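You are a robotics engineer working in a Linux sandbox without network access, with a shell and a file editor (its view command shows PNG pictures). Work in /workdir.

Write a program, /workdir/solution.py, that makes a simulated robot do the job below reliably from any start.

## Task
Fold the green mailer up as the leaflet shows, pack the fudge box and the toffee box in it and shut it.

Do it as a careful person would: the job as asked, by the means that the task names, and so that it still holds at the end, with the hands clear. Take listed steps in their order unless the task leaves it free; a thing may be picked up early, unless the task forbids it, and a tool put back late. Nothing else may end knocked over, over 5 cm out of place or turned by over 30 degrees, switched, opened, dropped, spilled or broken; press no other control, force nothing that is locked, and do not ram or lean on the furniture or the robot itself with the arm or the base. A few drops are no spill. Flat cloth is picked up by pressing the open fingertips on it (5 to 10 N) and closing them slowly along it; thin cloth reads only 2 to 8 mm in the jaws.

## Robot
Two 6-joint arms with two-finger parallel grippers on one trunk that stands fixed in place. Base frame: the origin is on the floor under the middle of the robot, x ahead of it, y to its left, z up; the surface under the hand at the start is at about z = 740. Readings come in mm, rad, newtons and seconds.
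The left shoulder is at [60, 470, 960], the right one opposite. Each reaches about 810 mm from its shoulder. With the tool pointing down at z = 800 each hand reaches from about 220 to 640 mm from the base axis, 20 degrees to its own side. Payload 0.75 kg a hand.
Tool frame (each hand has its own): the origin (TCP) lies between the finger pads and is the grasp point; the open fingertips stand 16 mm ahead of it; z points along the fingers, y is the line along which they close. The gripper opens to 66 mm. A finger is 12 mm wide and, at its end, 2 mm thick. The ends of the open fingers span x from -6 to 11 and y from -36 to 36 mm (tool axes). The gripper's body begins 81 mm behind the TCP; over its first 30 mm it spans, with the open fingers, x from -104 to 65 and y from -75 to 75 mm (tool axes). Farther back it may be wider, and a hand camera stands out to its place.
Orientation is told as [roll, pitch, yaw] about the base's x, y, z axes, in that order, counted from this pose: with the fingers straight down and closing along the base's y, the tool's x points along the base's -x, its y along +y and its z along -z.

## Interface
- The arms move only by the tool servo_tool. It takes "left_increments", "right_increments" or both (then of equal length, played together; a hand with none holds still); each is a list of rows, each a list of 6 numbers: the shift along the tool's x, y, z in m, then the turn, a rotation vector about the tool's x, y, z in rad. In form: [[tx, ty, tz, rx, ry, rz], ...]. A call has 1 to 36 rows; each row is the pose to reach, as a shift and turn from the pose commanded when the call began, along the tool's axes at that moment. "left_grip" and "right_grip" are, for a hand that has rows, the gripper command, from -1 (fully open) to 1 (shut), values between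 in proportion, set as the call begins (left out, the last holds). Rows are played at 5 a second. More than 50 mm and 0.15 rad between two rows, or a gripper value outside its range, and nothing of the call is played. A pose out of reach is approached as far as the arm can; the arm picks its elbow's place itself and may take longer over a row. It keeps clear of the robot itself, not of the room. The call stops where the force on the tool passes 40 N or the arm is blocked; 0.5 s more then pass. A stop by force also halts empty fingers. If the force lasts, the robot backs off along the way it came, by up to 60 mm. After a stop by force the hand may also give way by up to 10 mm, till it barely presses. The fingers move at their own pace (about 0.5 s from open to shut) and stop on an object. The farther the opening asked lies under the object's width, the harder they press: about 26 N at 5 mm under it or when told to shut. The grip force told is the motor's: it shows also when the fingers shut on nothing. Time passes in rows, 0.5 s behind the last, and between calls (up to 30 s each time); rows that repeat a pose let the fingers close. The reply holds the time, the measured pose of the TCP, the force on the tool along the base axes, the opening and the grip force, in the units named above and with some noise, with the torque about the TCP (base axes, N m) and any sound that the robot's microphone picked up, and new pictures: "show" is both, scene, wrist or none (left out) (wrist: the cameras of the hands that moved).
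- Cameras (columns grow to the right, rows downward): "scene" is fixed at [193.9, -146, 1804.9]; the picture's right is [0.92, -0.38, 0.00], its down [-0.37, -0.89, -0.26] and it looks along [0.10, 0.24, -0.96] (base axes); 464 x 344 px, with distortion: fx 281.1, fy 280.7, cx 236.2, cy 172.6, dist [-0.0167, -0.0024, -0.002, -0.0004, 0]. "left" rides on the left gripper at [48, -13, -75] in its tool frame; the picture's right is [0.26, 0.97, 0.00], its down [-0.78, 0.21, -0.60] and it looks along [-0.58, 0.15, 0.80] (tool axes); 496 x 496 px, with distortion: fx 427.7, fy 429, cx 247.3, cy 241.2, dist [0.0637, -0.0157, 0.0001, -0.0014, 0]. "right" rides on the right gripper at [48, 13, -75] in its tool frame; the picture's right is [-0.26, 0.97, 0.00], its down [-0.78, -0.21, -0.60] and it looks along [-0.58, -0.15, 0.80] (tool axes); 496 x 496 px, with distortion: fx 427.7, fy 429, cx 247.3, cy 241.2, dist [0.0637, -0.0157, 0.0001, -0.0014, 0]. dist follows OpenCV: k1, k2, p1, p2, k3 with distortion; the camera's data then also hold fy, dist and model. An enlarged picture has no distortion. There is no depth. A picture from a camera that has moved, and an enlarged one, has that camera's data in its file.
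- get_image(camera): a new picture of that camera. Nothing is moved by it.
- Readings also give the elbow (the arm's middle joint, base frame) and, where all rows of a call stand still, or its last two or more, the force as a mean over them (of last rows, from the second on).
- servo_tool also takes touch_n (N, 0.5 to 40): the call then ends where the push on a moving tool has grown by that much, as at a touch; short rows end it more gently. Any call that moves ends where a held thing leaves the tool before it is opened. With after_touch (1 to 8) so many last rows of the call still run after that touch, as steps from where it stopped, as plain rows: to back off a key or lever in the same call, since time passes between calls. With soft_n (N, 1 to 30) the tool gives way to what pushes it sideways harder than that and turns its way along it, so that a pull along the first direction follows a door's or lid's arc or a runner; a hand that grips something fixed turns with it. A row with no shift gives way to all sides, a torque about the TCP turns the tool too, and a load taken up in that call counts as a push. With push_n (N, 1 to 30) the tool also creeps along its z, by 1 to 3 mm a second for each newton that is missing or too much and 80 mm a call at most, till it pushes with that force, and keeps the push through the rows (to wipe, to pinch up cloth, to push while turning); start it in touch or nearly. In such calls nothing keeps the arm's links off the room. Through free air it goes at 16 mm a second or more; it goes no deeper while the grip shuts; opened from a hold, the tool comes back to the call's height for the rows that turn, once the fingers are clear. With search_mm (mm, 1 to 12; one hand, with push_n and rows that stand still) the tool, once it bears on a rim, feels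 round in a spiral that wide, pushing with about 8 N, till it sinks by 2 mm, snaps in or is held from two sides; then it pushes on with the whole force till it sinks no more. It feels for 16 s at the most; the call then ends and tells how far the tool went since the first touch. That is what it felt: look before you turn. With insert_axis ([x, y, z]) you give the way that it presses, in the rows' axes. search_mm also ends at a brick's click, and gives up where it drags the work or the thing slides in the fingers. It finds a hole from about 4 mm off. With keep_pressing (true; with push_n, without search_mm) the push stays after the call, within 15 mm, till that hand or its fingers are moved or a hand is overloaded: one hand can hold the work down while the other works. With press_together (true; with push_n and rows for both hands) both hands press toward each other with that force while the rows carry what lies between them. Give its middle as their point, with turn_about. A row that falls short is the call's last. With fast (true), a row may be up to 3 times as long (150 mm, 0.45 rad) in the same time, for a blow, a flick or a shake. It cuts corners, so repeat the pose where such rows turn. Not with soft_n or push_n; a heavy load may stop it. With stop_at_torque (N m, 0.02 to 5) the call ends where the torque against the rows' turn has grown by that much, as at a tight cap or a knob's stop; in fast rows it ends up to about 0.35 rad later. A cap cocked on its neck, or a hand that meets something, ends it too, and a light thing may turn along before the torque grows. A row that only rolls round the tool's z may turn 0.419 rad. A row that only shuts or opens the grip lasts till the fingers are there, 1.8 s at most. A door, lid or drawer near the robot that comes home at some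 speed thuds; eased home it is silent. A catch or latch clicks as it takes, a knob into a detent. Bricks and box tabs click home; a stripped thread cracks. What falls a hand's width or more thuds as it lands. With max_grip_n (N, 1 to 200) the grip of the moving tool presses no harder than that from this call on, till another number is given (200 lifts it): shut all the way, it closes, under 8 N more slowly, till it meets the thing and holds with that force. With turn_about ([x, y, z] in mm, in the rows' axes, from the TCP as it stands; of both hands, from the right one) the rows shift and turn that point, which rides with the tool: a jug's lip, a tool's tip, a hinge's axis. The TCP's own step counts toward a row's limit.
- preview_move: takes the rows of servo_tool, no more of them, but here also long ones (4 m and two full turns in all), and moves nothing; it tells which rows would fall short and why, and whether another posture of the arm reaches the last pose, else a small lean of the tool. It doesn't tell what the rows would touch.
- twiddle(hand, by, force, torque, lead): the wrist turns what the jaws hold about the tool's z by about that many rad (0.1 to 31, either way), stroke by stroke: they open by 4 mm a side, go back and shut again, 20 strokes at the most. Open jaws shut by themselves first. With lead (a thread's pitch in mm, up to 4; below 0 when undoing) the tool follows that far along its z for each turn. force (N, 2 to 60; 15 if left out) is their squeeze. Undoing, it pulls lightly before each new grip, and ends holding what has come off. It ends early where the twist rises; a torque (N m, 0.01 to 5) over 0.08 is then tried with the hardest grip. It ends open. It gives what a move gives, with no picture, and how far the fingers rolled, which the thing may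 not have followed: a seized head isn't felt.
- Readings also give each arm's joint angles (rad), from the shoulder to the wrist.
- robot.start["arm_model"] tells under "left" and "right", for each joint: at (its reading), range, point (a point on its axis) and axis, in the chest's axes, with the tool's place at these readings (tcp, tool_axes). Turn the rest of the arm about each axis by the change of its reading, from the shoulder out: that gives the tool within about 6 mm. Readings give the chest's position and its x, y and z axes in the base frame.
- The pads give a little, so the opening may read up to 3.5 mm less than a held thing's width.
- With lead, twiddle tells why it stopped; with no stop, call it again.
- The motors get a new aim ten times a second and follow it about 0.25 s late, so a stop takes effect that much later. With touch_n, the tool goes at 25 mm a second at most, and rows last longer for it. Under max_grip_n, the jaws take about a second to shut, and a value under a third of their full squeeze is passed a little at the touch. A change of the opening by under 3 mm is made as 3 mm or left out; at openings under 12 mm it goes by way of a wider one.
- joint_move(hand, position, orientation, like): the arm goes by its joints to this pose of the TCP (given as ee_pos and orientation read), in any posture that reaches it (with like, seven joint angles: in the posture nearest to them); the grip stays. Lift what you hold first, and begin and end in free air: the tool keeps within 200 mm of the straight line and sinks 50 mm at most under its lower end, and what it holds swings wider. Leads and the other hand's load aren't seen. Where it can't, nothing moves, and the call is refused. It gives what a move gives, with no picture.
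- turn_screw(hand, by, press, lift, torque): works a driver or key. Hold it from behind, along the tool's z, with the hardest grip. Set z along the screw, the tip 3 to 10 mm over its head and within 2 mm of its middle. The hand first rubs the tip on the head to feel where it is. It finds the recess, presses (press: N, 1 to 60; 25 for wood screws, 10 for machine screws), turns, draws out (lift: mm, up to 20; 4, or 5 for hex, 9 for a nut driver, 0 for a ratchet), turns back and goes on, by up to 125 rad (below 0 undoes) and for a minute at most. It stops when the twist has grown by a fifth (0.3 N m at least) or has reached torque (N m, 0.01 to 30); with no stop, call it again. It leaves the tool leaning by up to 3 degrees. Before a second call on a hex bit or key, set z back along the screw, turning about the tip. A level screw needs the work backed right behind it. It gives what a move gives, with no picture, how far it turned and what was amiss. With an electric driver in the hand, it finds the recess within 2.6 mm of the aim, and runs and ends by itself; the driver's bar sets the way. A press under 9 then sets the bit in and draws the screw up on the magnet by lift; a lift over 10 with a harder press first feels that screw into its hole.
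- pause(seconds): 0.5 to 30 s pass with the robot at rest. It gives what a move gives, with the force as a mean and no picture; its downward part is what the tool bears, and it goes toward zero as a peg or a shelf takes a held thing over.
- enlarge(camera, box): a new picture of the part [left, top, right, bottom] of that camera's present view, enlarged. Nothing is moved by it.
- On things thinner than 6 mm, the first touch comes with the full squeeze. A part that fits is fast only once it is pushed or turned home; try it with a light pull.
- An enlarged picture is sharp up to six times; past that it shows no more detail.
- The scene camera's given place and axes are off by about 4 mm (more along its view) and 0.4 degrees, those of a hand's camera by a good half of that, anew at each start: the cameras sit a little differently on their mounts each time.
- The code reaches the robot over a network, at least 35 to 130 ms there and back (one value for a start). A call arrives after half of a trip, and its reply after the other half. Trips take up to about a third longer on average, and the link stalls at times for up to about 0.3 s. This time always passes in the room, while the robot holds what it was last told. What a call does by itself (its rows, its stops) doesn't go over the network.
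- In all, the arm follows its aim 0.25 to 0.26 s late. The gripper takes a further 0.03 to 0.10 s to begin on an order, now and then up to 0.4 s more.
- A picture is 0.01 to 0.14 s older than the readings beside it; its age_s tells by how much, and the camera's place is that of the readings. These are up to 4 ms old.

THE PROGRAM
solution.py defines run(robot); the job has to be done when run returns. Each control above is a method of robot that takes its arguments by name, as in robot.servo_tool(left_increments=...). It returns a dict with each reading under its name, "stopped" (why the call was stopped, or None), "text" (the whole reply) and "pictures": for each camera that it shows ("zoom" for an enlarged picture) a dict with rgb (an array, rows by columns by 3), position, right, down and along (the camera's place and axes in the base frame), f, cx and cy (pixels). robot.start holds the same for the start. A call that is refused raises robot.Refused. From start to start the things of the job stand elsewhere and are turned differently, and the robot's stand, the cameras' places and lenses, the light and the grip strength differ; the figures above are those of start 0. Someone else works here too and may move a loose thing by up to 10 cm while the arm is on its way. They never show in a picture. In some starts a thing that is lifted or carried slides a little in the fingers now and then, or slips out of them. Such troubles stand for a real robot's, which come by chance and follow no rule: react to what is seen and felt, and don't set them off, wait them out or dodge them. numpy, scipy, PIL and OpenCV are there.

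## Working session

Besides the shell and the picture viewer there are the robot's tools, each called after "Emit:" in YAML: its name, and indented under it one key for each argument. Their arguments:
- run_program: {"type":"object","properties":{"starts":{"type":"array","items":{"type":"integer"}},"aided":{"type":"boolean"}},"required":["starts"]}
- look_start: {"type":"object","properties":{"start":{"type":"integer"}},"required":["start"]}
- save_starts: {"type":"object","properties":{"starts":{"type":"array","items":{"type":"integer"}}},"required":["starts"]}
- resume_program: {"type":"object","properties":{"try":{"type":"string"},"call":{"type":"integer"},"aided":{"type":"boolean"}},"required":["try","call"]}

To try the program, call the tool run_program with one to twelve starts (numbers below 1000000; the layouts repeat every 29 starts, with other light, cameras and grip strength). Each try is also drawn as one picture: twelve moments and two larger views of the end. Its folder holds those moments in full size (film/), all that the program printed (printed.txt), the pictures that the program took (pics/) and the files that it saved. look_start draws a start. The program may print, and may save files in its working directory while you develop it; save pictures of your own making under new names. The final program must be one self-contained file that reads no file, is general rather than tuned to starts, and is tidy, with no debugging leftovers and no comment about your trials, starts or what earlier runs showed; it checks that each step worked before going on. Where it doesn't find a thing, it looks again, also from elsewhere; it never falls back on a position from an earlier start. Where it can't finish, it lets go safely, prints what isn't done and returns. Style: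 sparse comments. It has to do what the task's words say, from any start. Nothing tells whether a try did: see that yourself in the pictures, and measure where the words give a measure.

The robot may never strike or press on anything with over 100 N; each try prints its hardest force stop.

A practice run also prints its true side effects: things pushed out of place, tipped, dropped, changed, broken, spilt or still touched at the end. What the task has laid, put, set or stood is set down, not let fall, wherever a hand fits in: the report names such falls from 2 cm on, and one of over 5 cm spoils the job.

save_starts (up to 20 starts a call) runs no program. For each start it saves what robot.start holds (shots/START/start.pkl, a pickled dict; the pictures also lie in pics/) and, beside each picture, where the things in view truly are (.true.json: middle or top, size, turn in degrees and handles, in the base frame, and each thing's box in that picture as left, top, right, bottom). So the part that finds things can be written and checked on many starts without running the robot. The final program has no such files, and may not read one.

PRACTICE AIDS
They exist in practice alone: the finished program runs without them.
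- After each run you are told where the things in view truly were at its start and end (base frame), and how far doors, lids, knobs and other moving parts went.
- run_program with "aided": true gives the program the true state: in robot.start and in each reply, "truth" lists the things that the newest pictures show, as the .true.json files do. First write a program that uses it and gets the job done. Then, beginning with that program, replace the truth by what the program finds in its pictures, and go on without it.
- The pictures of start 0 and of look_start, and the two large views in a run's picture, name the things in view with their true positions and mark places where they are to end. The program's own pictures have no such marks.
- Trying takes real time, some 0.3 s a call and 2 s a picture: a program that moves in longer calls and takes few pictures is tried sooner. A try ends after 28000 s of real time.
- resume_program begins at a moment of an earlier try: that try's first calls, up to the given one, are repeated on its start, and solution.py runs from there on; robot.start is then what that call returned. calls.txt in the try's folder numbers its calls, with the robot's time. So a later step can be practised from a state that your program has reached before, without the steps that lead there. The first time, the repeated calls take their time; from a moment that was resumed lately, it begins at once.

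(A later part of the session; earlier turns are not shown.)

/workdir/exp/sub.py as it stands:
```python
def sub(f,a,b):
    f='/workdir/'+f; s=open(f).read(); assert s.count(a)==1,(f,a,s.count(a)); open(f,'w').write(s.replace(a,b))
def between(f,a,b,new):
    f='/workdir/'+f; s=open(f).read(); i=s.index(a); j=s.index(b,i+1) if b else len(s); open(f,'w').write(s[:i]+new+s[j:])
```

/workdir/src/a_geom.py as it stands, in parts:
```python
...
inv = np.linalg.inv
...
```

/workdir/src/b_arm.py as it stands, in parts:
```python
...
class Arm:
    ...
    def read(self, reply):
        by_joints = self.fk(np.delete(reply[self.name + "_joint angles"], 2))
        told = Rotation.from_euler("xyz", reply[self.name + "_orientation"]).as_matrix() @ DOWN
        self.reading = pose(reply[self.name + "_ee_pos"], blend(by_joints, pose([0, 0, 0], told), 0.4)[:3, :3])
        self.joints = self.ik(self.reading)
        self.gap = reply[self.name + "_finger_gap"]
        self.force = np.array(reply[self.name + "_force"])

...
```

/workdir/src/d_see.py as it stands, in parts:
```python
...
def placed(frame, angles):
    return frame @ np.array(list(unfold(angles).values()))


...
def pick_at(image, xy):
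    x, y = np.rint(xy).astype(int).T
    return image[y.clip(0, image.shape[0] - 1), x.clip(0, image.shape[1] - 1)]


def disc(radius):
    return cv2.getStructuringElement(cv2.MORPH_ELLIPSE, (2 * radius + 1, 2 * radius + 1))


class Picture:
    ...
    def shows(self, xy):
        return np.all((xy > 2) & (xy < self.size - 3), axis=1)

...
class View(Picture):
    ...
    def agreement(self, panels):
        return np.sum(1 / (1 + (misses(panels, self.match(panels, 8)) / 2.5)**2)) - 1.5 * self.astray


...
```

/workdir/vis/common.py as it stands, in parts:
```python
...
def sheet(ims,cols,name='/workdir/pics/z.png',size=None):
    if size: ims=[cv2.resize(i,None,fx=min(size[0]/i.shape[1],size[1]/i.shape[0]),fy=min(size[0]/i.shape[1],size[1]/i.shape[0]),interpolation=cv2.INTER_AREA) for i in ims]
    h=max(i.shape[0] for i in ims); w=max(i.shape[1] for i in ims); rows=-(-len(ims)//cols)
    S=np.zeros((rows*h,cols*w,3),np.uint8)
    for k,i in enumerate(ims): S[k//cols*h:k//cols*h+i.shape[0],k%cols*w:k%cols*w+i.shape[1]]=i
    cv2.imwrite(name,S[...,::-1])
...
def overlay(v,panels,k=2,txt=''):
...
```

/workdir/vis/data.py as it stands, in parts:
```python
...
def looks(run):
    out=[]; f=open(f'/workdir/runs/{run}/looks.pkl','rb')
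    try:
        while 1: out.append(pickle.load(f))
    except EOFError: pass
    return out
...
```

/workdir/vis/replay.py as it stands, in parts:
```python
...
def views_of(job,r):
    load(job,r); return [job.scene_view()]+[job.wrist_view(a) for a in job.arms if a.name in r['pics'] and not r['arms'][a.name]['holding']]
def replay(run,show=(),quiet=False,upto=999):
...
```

View /workdir/pics/z.png

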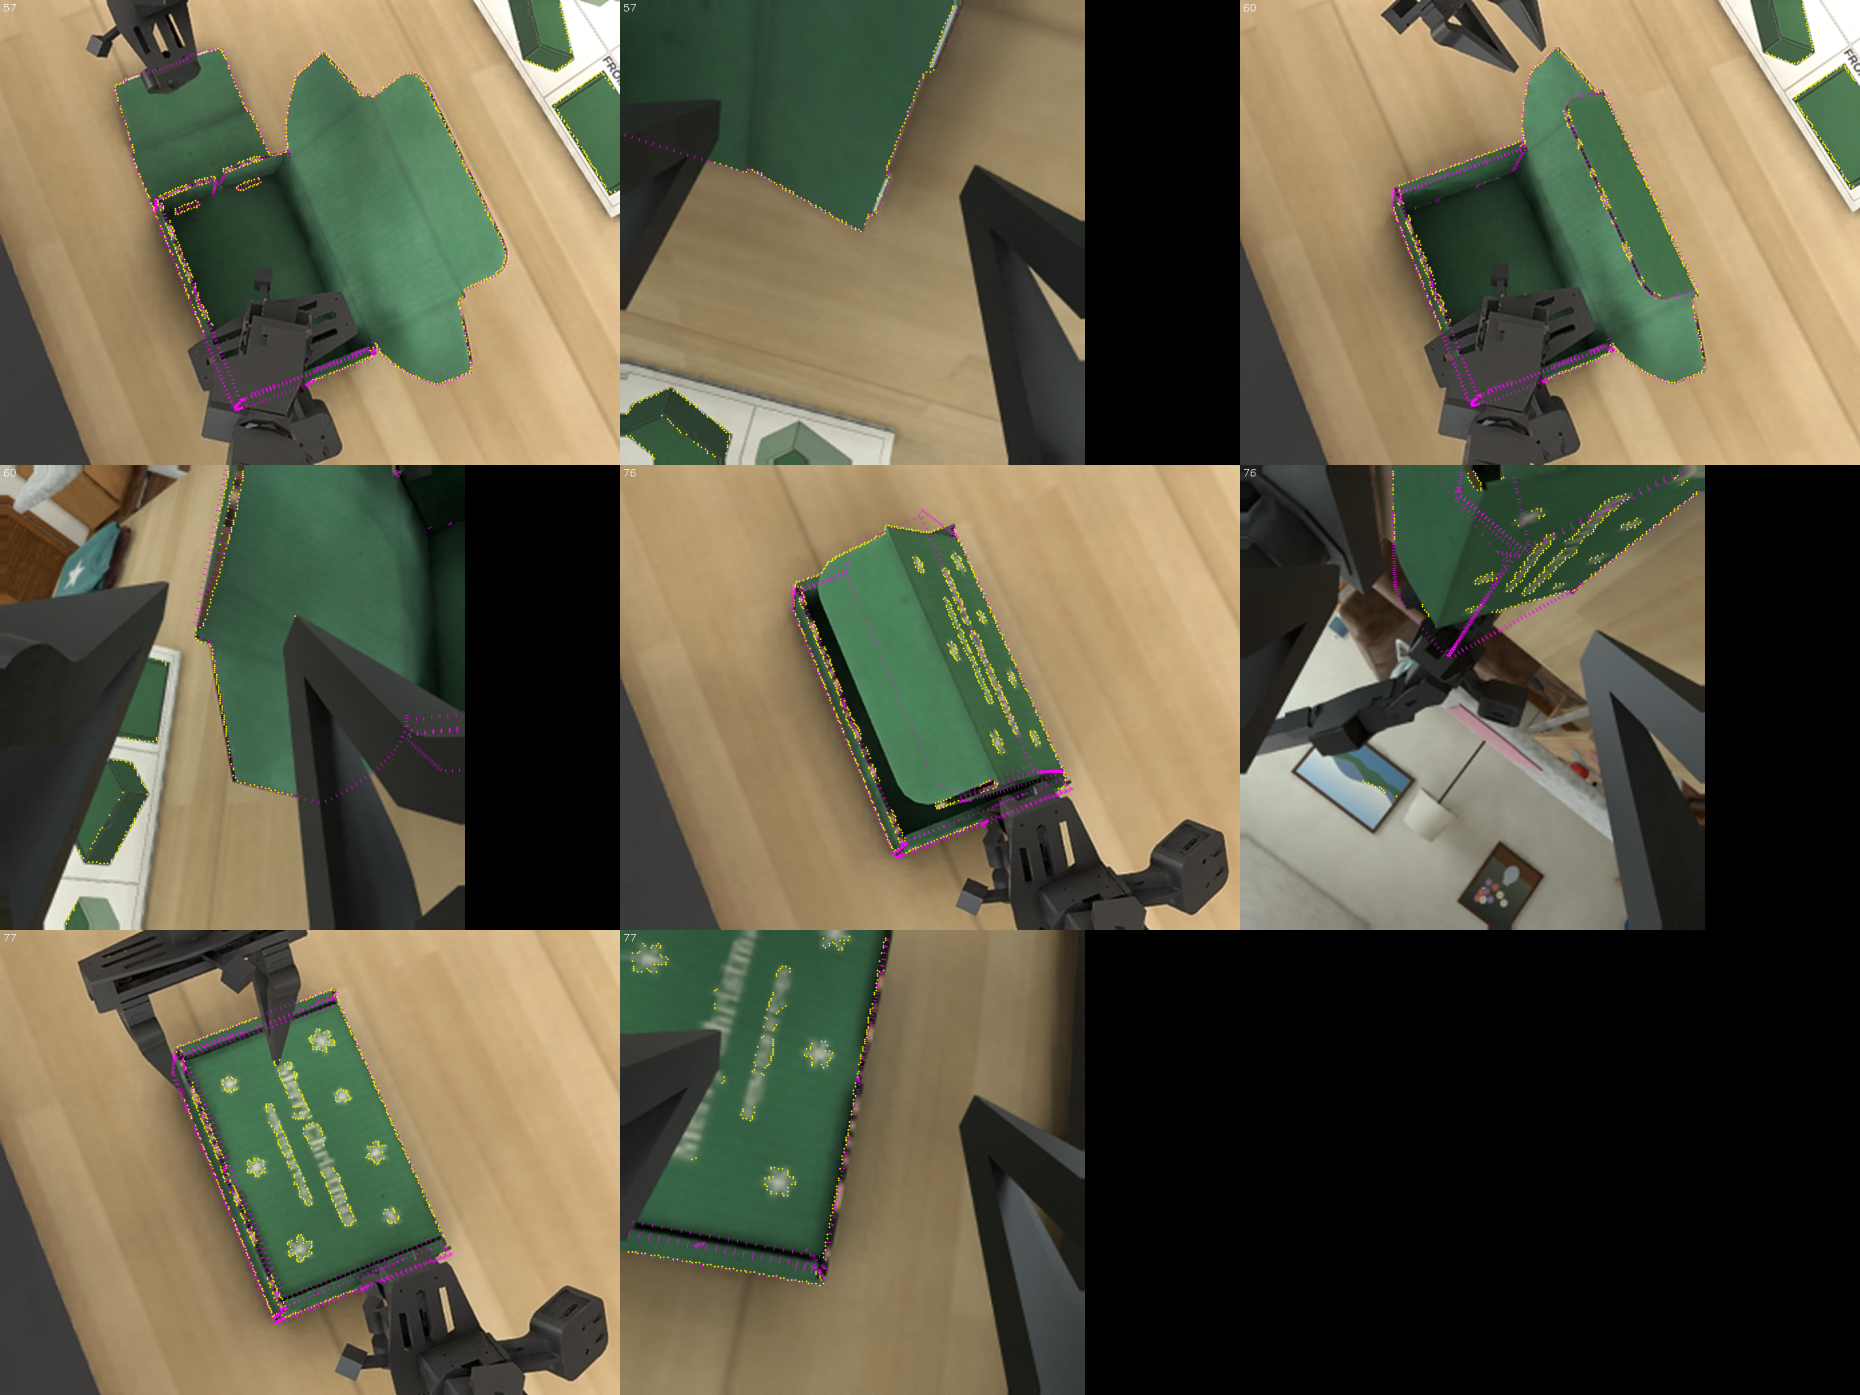

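```bash
cd /workdir && python3 - <<'E'
exec(open('/workdir/exp/sub.py').read())
between('src/d_see.py','        drop = pick_at(hue','        self.edges,','''        inside, outside = xy - 2.5 * outward, xy + 1.5 * outward
        contrast = pick_at(total, outside) / pick_at(total, inside)
        ends = (pick_at(hue, inside) - pick_at(hue, outside) > 0.07) | (contrast < 0.55)
        amid = cv2.morphologyEx(np.uint8(card), cv2.MORPH_CLOSE, disc(9))
        printed = (contrast > 1.15) & (pick_at(hue, outside) > -0.015) & (pick_at(amid, outside) > 0)
        keep = pick_at(card, inside) & ends & ~printed & self.shows(xy)
''')
E
export OMP_NUM_THREADS=1 OPENBLAS_NUM_THREADS=1; (python3 vis/replay.py 068_start15 "()" q > /tmp/a.txt &  python3 vis/replay.py 068_start0 "(45,53,76,77)" q | tail -8; wait); cat /tmp/a.txt | cut -c1-200
```

```text
61 left wing [-0.1, 0.4, 0.0] {'Rback ear': (86, 90)} [] 0.4
62 left wing [-0.0, -0.2, 0.2] {'Rback ear': (86, 90)} ['left wing'] 1.6
64 right wing [-0.3, 0.1, -0.0] {'Lback ear': (85, 90)} ['right wing'] 1.3
72 ing the fudg [-0.1, 0.3, -0.1] {'Lback ear': (85, 90)} [] 0.3
73 ing the fudg [-0.1, 0.3, 0.3] {'Lback ear': (85, 90)} [] 0.3
77 ting the lid [0.3, -0.5, -0.2] {'lid': (87, 91)} ['lid'] 1.7
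78 ting the lid [0.2, -0.5, -0.2] {'lid': (87, 91)} [] 0.4
068_start0 rms [0.4, 0.3, 0.2] max [2.2, 0.8, 0.5]
0 ng out the w [5.4, 15.4, -0.4] {} [] 0.7
7 CAL [-7.8, -15.6, 0.6] [1.2, 2.8, 2.4, -0.6, 0.1, -0.4] [-1.0, 0.2, -0.1, 2.5, 1.4, -2.0] [0.3, 0.1, -0.1, -0.4, 0.8, 1.6] [0.75, 0.9, 0.85, 0.99, 0.92, 0.76, 0.73, 0.93, 0.88, 0.88, 0.92, 0.48, 0.4
25 CAL [0.4, 1.3, 0.1] [1.3, 2.7, 2.5, -0.6, 0.1, -0.5] [-1.2, 0.1, 0.1, 2.6, 1.4, -2.1] [0.5, 0.3, -0.4, -0.5, 0.8, 1.6] [0.73, 0.93, 0.94, 0.94, 0.96, 0.74, 0.82, 0.95, 0.88, 0.92, 0.86, 0.55, 0.34]
29 back wall [0.4, 0.5, 0.1] {'back': (63, 58), 'lid': (0, 6)} ['back'] 1.6
30 back wall [-0.7, 0.1, 0.1] {'back': (62, 57), 'lid': (0, 7), 'Lwing': (-4, 1)} [] 0.2
31 back wall [-0.8, 0.5, 0.1] {'back': (98, 95), 'lid': (-4, 1), 'Lback ear': (-4, -12), 'Lwing': (-4, 1)} ['back'] 2.1
32 back wall [-0.3, 0.7, 0.1] {'back': (98, 95), 'lid': (-3, 1), 'Lback ear': (-4, -12), 'Lwing': (-4, 1)} [] 0.3
33 back wall [0.2, 1.5, -0.2] {'back': (98, 88), 'lid': (-3, 0), 'Lback ear': (-4, -12)} [] 0.3
34 back wall [0.3, 1.0, 0.3] {'back': (97, 88), 'lid': (-4, 0), 'Lback ear': (-4, -12), 'Lwing': (-4, 5)} [] 0.3
35 back wall [0.4, 1.0, 0.0] {'back': (96, 87), 'lid': (-5, 0), 'Lback ear': (-4, -12), 'Lwing': (-4, 9)} [] 0.2
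36 back wall [0.2, 0.7, -0.1] {'lid': (-3, 0), 'Lback ear': (-4, -12), 'Lwing': (-4, 10)} ['back'] 0.6
37 front wall [0.3, 0.7, 0.0] {'front': (0, 16), 'lid': (-3, 0)} [] 0.2
38 front wall [-0.1, 0.3, 0.1] {'lid': (-2, 0), 'Lwing': (-4, 10)} ['front'] 0.4
40 front wall [-0.7, 0.3, 0.1] {'front': (98, 85), 'Lfront ear': (-1, -7), 'Lwing': (-4, 10)} ['front'] 1.3
41 left back ea [-0.4, 0.1, 0.0] {'front': (98, 85), 'Lfront ear': (-1, -7), 'Lwing': (-4, 10)} [] 0.3
42 left back ea [-0.2, 0.5, 0.0] {'front': (98, 85), 'Lfront ear': (-1, -7), 'Lwing': (-4, 10)} ['left back ear'] 1.4
43 left front e [-0.7, 0.4, 0.1] {'front': (98, 85), 'Lwing': (-3, 10)} ['left front ear'] 0.6
44 right back e [-0.4, 0.4, 0.1] {'front': (98, 85), 'Lwing': (-3, 10)} [] 0.2
45 right back e [-0.5, 0.5, 0.1] {'front': (98, 85)} ['right back ear'] 1.8
46 right front  [-0.4, 0.3, 0.0] {'front': (98, 84)} ['right front ear'] 0.9
47 ing the back [-0.8, 0.5, 0.2] {'front': (98, 84)} ['back'] 0.7
48 right side w [-2.0, 0.1, 0.4] {'front': (98, 84), 'Lwing': (-2, 10)} [] 0.4
49 right side w [-0.3, 0.7, 0.1] {'front': (98, 84), 'Rtop': (11, 15), 'Rinner': (10, 4)} ['right top'] 0.9
50 right side w [-0.6, 0.8, 0.0] {'front': (98, 84)} ['right outer'] 1.7
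51 right side w [0.1, -0.0, 0.3] {'front': (98, 92), 'Rfront ear': (89, 153), 'Router': (28, 86), 'Rinner': (10, 64)} [] 0.3
52 right side w [-0.0, 0.3, 0.3] {'Lwing': (-1, 10), 'Router': (28, 46), 'Rtop': (43, 55), 'Rinner': (10, 37)} [] 0.4
53 right side w [0.2, 0.0, 0.4] {'front': (98, 86), 'Lwing': (-1, 10), 'Rtop': (43, 55), 'Rinner': (10, 37)} [] 0.4
54 right side w [0.2, 0.4, 0.2] {'front': (98, 86), 'Lwing': (-1, 10), 'Rtop': (85, 69), 'Rinner': (95, 109)} ['right outer'] 2.4
55 ing the lid  [0.1, 0.3, 0.3] {'front': (98, 86), 'Lwing': (0, 10), 'Rtop': (85, 69), 'Rinner': (95, 109)} [] 0.2
56 ing the lid  [0.4, 0.0, 0.2] {'front': (97, 86), 'lid': (-26, -23), 'Lwing': (0, 9), 'Rtop': (85, 57), 'Rinner': (95, 84)} ['back'] 0.9
57 left side wa [0.3, -0.1, 0.2] {'front': (97, 86), 'Ltop': (11, 18), 'Linner': (9, 1), 'Lwing': (0, 9), 'Rtop': (85, 58), 'Rinner': (95, 83)} ['left top'] 0.6
58 left side wa [0.3, 0.2, 0.3] {'front': (97, 86), 'Ltop': (39, 44), 'Linner': (9, 3), 'Lwing': (1, 9), 'Rtop': (85, 59), 'Rinner': (95, 82)} ['left outer'] 1.6
59 left side wa [-1.6, 0.1, 0.3] {'front': (97, 85), 'Lback ear': (85, 90), 'Ltop': (85, 69), 'Linner': (96, 109), 'Lwing': (1, 9), 'Rtop': (85, 61), 'Rinner': (95, 80)} ['left outer'] 2.5
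60 tuck flap [-0.7, 0.0, 0.5] {'front': (97, 85), 'Lback ear': (85, 90), 'Ltop': (85, 69), 'Linner': (95, 109), 'Lwing': (3, 9), 'Rtop': (85, 61), 'Rinner': (95, 79)} ['tuck'] 1.8
61 left wing [-0.6, 0.0, 0.5] {'front': (97, 85), 'Ltop': (85, 70), 'Linner': (95, 109), 'Lwing': (5, 9), 'Router': (87, 51), 'Rtop': (85, 52), 'Rinner': (95, 61)} [] 0.4
62 left wing [0.7, 0.3, 0.2] {'front': (97, 85), 'Lback ear': (85, 90), 'Linner': (95, 108), 'Router': (87, 50), 'Rtop': (85, 52), 'Rinner': (95, 61)} ['left wing'] 1.4
63 right wing [0.0, -0.2, 0.1] {'front': (97, 85), 'Lback ear': (85, 90), 'Ltop': (85, 70), 'Linner': (95, 108), 'Rtop': (85, 52), 'Rinner': (95, 61)} [] 0.3
64 right wing [-0.8, 0.3, 0.3] {'front': (97, 85), 'Lback ear': (85, 90), 'Ltop': (85, 70), 'Linner': (95, 108), 'Rtop': (85, 54), 'Rinner': (95, 62)} ['right wing'] 1.3
67 ing the toff [-0.9, 0.3, 0.1] {'front': (97, 85), 'Lback ear': (85, 90), 'Ltop': (84, 70), 'Linner': (95, 108), 'Router': (87, 50), 'Rtop': (85, 54), 'Rinner': (95, 62)} [] 0.3
68 ing the toff [-0.6, 0.2, 0.3] {'front': (97, 85), 'Ltop': (84, 70), 'Router': (86, 50), 'Rtop': (85, 54), 'Rinner': (95, 62)} [] 0.3
72 ing the fudg [-0.9, 0.2, 0.1] {'Lback ear': (85, 90), 'Ltop': (84, 70), 'Linner': (95, 108), 'Router': (86, 50), 'Rtop': (85, 54), 'Rinner': (95, 62)} [] 0.3
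73 ing the fudg [-1.0, 0.3, 0.2] {'front': (95, 85), 'Lback ear': (85, 90), 'Ltop': (84, 70), 'Linner': (95, 108), 'Rtop': (85, 54), 'Rinner': (95, 62)} [] 0.3
75 ting the lid [-0.8, 0.6, 0.1] {'front': (94, 85), 'Lback ear': (85, 90), 'Ltop': (84, 70), 'Linner': (95, 108), 'Router': (86, 50), 'Rtop': (85, 54), 'Rinner': (95, 62)} [] 0.2
76 ting the lid [67.8, 24.9, 0.2] {'front': (95, 86), 'back': (83, 87), 'lid': (56, -18), 'tuck': (71, 76), 'Ltop': (84, 70), 'Rfront ear': (88, 111), 'Rback ear': (87, 111), 'Router': (86, 54), 'Rtop
77 ting the lid [69.4, 34.6, 0.3] {'back': (83, 88), 'lid': (54, -19), 'tuck': (69, 76), 'Ltop': (84, 76), 'Rfront ear': (88, 111), 'Rback ear': (87, 111), 'Router': (86, 54), 'Rtop': (85, 54), 'Rinne
78 ting the lid [69.1, 34.9, 0.3] {'front': (94, 86), 'back': (83, 88), 'tuck': (69, 76), 'Ltop': (84, 76), 'Rfront ear': (88, 111), 'Rback ear': (87, 111), 'Router': (87, 54), 'Rtop': (85, 54), 'Rinn
79 ting the lid [69.6, 33.9, 0.2] {'lid': (54, -20), 'Lback ear': (85, 90), 'Ltop': (84, 76), 'Router': (86, 51), 'Rtop': (85, 54), 'Rinner': (95, 65)} [] 0.3
80 ting the lid [69.2, 34.4, 0.4] {'front': (94, 86), 'back': (83, 88), 'lid': (55, -20), 'tuck': (69, 76), 'Ltop': (84, 76), 'Router': (86, 51), 'Rtop': (85, 54), 'Rinner': (95, 65)} [] 0.3
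81 ting the lid [64.4, 39.2, 0.2] {'front': (94, 86), 'back': (83, 87), 'lid': (35, -17), 'Ltop': (84, 75), 'Lwing': (94, 76), 'Router': (85, 50), 'Rtop': (85, 54), 'Rinner': (95, 65)} ['lid'] 1.1
82 ting the lid [64.2, 40.0, 0.1] {'front': (94, 87), 'back': (83, 88), 'lid': (55, -17), 'Lback ear': (85, 90), 'Ltop': (84, 75), 'Lwing': (94, 76), 'Router': (86, 49), 'Rtop': (85, 54), 'Rinner': (9
83 ting the lid [64.3, 39.1, 0.1] {'front': (94, 87), 'back': (83, 88), 'lid': (55, -17), 'Ltop': (84, 75), 'Lwing': (94, 76), 'Router': (86, 49), 'Rtop': (85, 54), 'Rinner': (95, 66)} [] 0.2
84 ting the lid [64.3, 20.3, 0.2] {'Lback ear': (85, 90), 'Ltop': (84, 75), 'Linner': (95, 90), 'Lwing': (93, 76), 'Router': (86, 48), 'Rtop': (85, 54), 'Rinner': (95, 65)} [] 0.3
068_start15 rms [27.9, 14.2, 0.2] max [69.6, 40.0, 0.5]
```

View /workdir/pics/z.png

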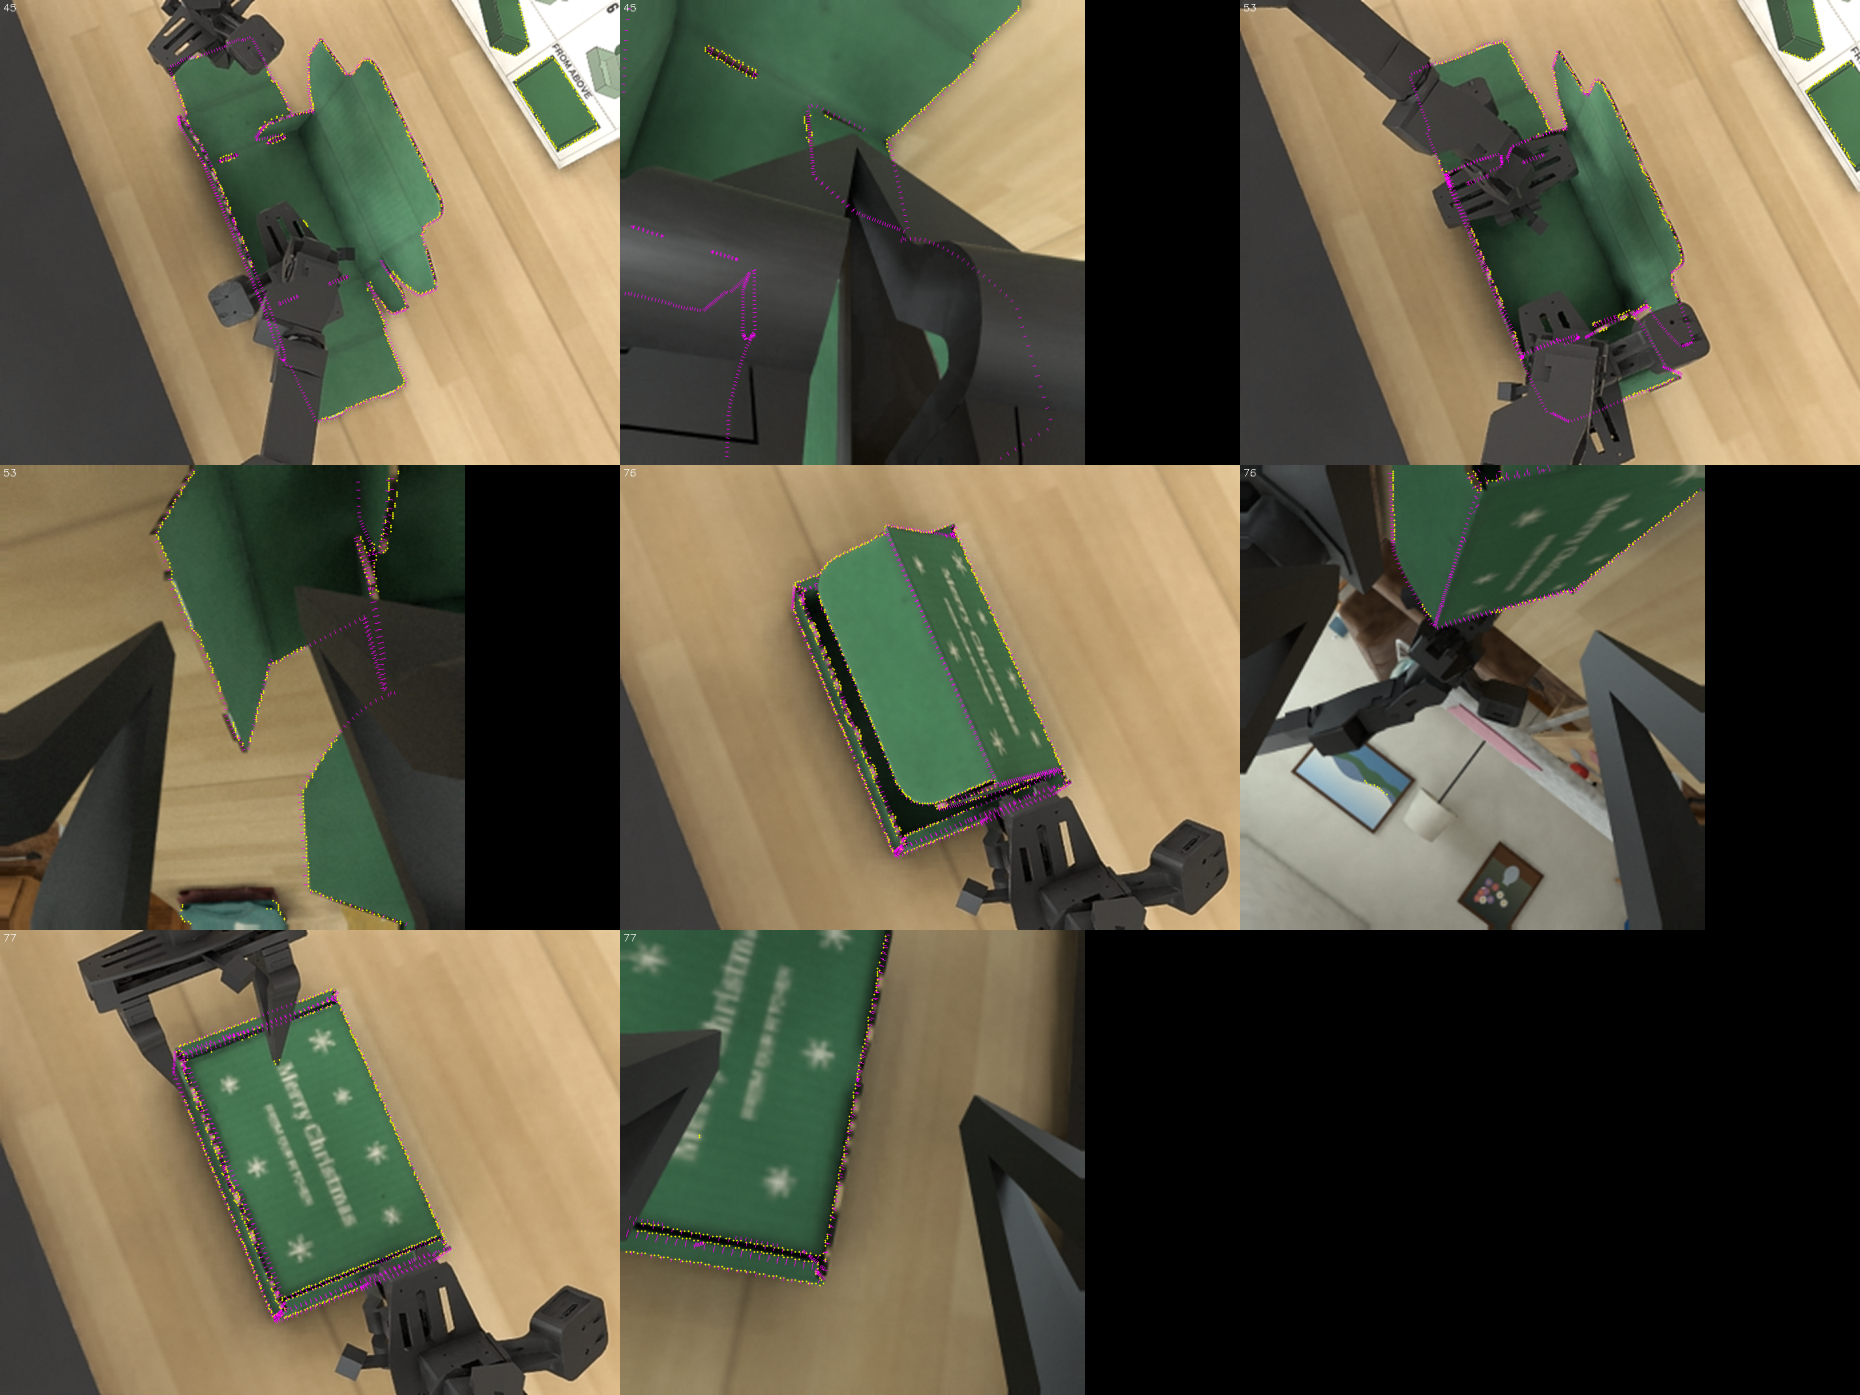

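```bash
cd /workdir && export OMP_NUM_THREADS=1 OPENBLAS_NUM_THREADS=1; python3 - <<'E'
__name__='x'
exec(open('/workdir/vis/replay.py').read())
job=replay('068_start15',(),True,40)
L=looks('068_start15'); r=L[40]; V=views_of(job,r); ims=[]
for a in (85,98):
    A={**job.angles,'front':a,'left front ear':-7,'right front ear':-7}
    ims+=[overlay(v,placed(job.frame,A),2 if k==0 else 2.8,str(a)) for k,v in enumerate(V)]
for a in range(74,110,3):
    A={**job.angles,'front':a,'left front ear':-7,'right front ear':-7}
    print(a,[(round(v.agreement(inv(v.place)@placed(job.frame,A))),v.astray) for v in V])
sheet(ims,2,size=(900,690))
E
```

```text
0 ng out the w [5.4, 15.4, -0.4] {} [] 0.9
7 CAL [-7.8, -15.6, 0.6] [1.2, 2.8, 2.4, -0.6, 0.1, -0.4] [-1.0, 0.2, -0.1, 2.5, 1.4, -2.0] [0.3, 0.1, -0.1, -0.4, 0.8, 1.6] [0.75, 0.9, 0.85, 0.99, 0.92, 0.76, 0.73, 0.93, 0.88, 0.88, 0.92, 0.48, 0.46] gauge [-2.2, -1.1] 0.2 1.1
25 CAL [0.4, 1.3, 0.1] [1.3, 2.7, 2.5, -0.6, 0.1, -0.5] [-1.2, 0.1, 0.1, 2.6, 1.4, -2.1] [0.5, 0.3, -0.4, -0.5, 0.8, 1.6] [0.73, 0.93, 0.94, 0.94, 0.96, 0.74, 0.82, 0.95, 0.88, 0.92, 0.86, 0.55, 0.34] gauge [-2.2, 0.0] 0.1 1.1
29 back wall [0.4, 0.5, 0.1] {'back': (63, 58), 'lid': (0, 6)} ['back'] 1.9
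30 back wall [-0.7, 0.1, 0.1] {'back': (62, 57), 'lid': (0, 7), 'Lwing': (-4, 1)} [] 0.2
31 back wall [-0.8, 0.5, 0.1] {'back': (98, 95), 'lid': (-4, 1), 'Lback ear': (-4, -12), 'Lwing': (-4, 1)} ['back'] 3.2
32 back wall [-0.3, 0.7, 0.1] {'back': (98, 95), 'lid': (-3, 1), 'Lback ear': (-4, -12), 'Lwing': (-4, 1)} [] 0.2
33 back wall [0.2, 1.5, -0.2] {'back': (98, 88), 'lid': (-3, 0), 'Lback ear': (-4, -12)} [] 0.2
34 back wall [0.3, 1.0, 0.3] {'back': (97, 88), 'lid': (-4, 0), 'Lback ear': (-4, -12), 'Lwing': (-4, 5)} [] 0.2
35 back wall [0.4, 1.0, 0.0] {'back': (96, 87), 'lid': (-5, 0), 'Lback ear': (-4, -12), 'Lwing': (-4, 9)} [] 0.2
36 back wall [0.2, 0.7, -0.1] {'lid': (-3, 0), 'Lback ear': (-4, -12), 'Lwing': (-4, 10)} ['back'] 0.6
37 front wall [0.3, 0.7, 0.0] {'front': (0, 16), 'lid': (-3, 0)} [] 0.3
38 front wall [-0.1, 0.3, 0.1] {'lid': (-2, 0), 'Lwing': (-4, 10)} ['front'] 0.6
068_start15 rms [0.4, 0.7, 0.1] max [0.8, 1.5, 0.3]
74 [(234, np.uint64(31)), (15, np.uint64(46))]
77 [(237, np.uint64(29)), (32, np.uint64(35))]
80 [(243, np.uint64(25)), (41, np.uint64(32))]
83 [(244, np.uint64(25)), (60, np.uint64(26))]
86 [(248, np.uint64(25)), (83, np.uint64(28))]
89 [(248, np.uint64(25)), (94, np.uint64(18))]
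92 [(248, np.uint64(25)), (78, np.uint64(24))]
95 [(248, np.uint64(25)), (78, np.uint64(21))]
98 [(248, np.uint64(25)), (81, np.uint64(17))]
101 [(248, np.uint64(25)), (93, np.uint64(9))]
104 [(248, np.uint64(25)), (97, np.uint64(8))]
107 [(248, np.uint64(25)), (90, np.uint64(6))]
```

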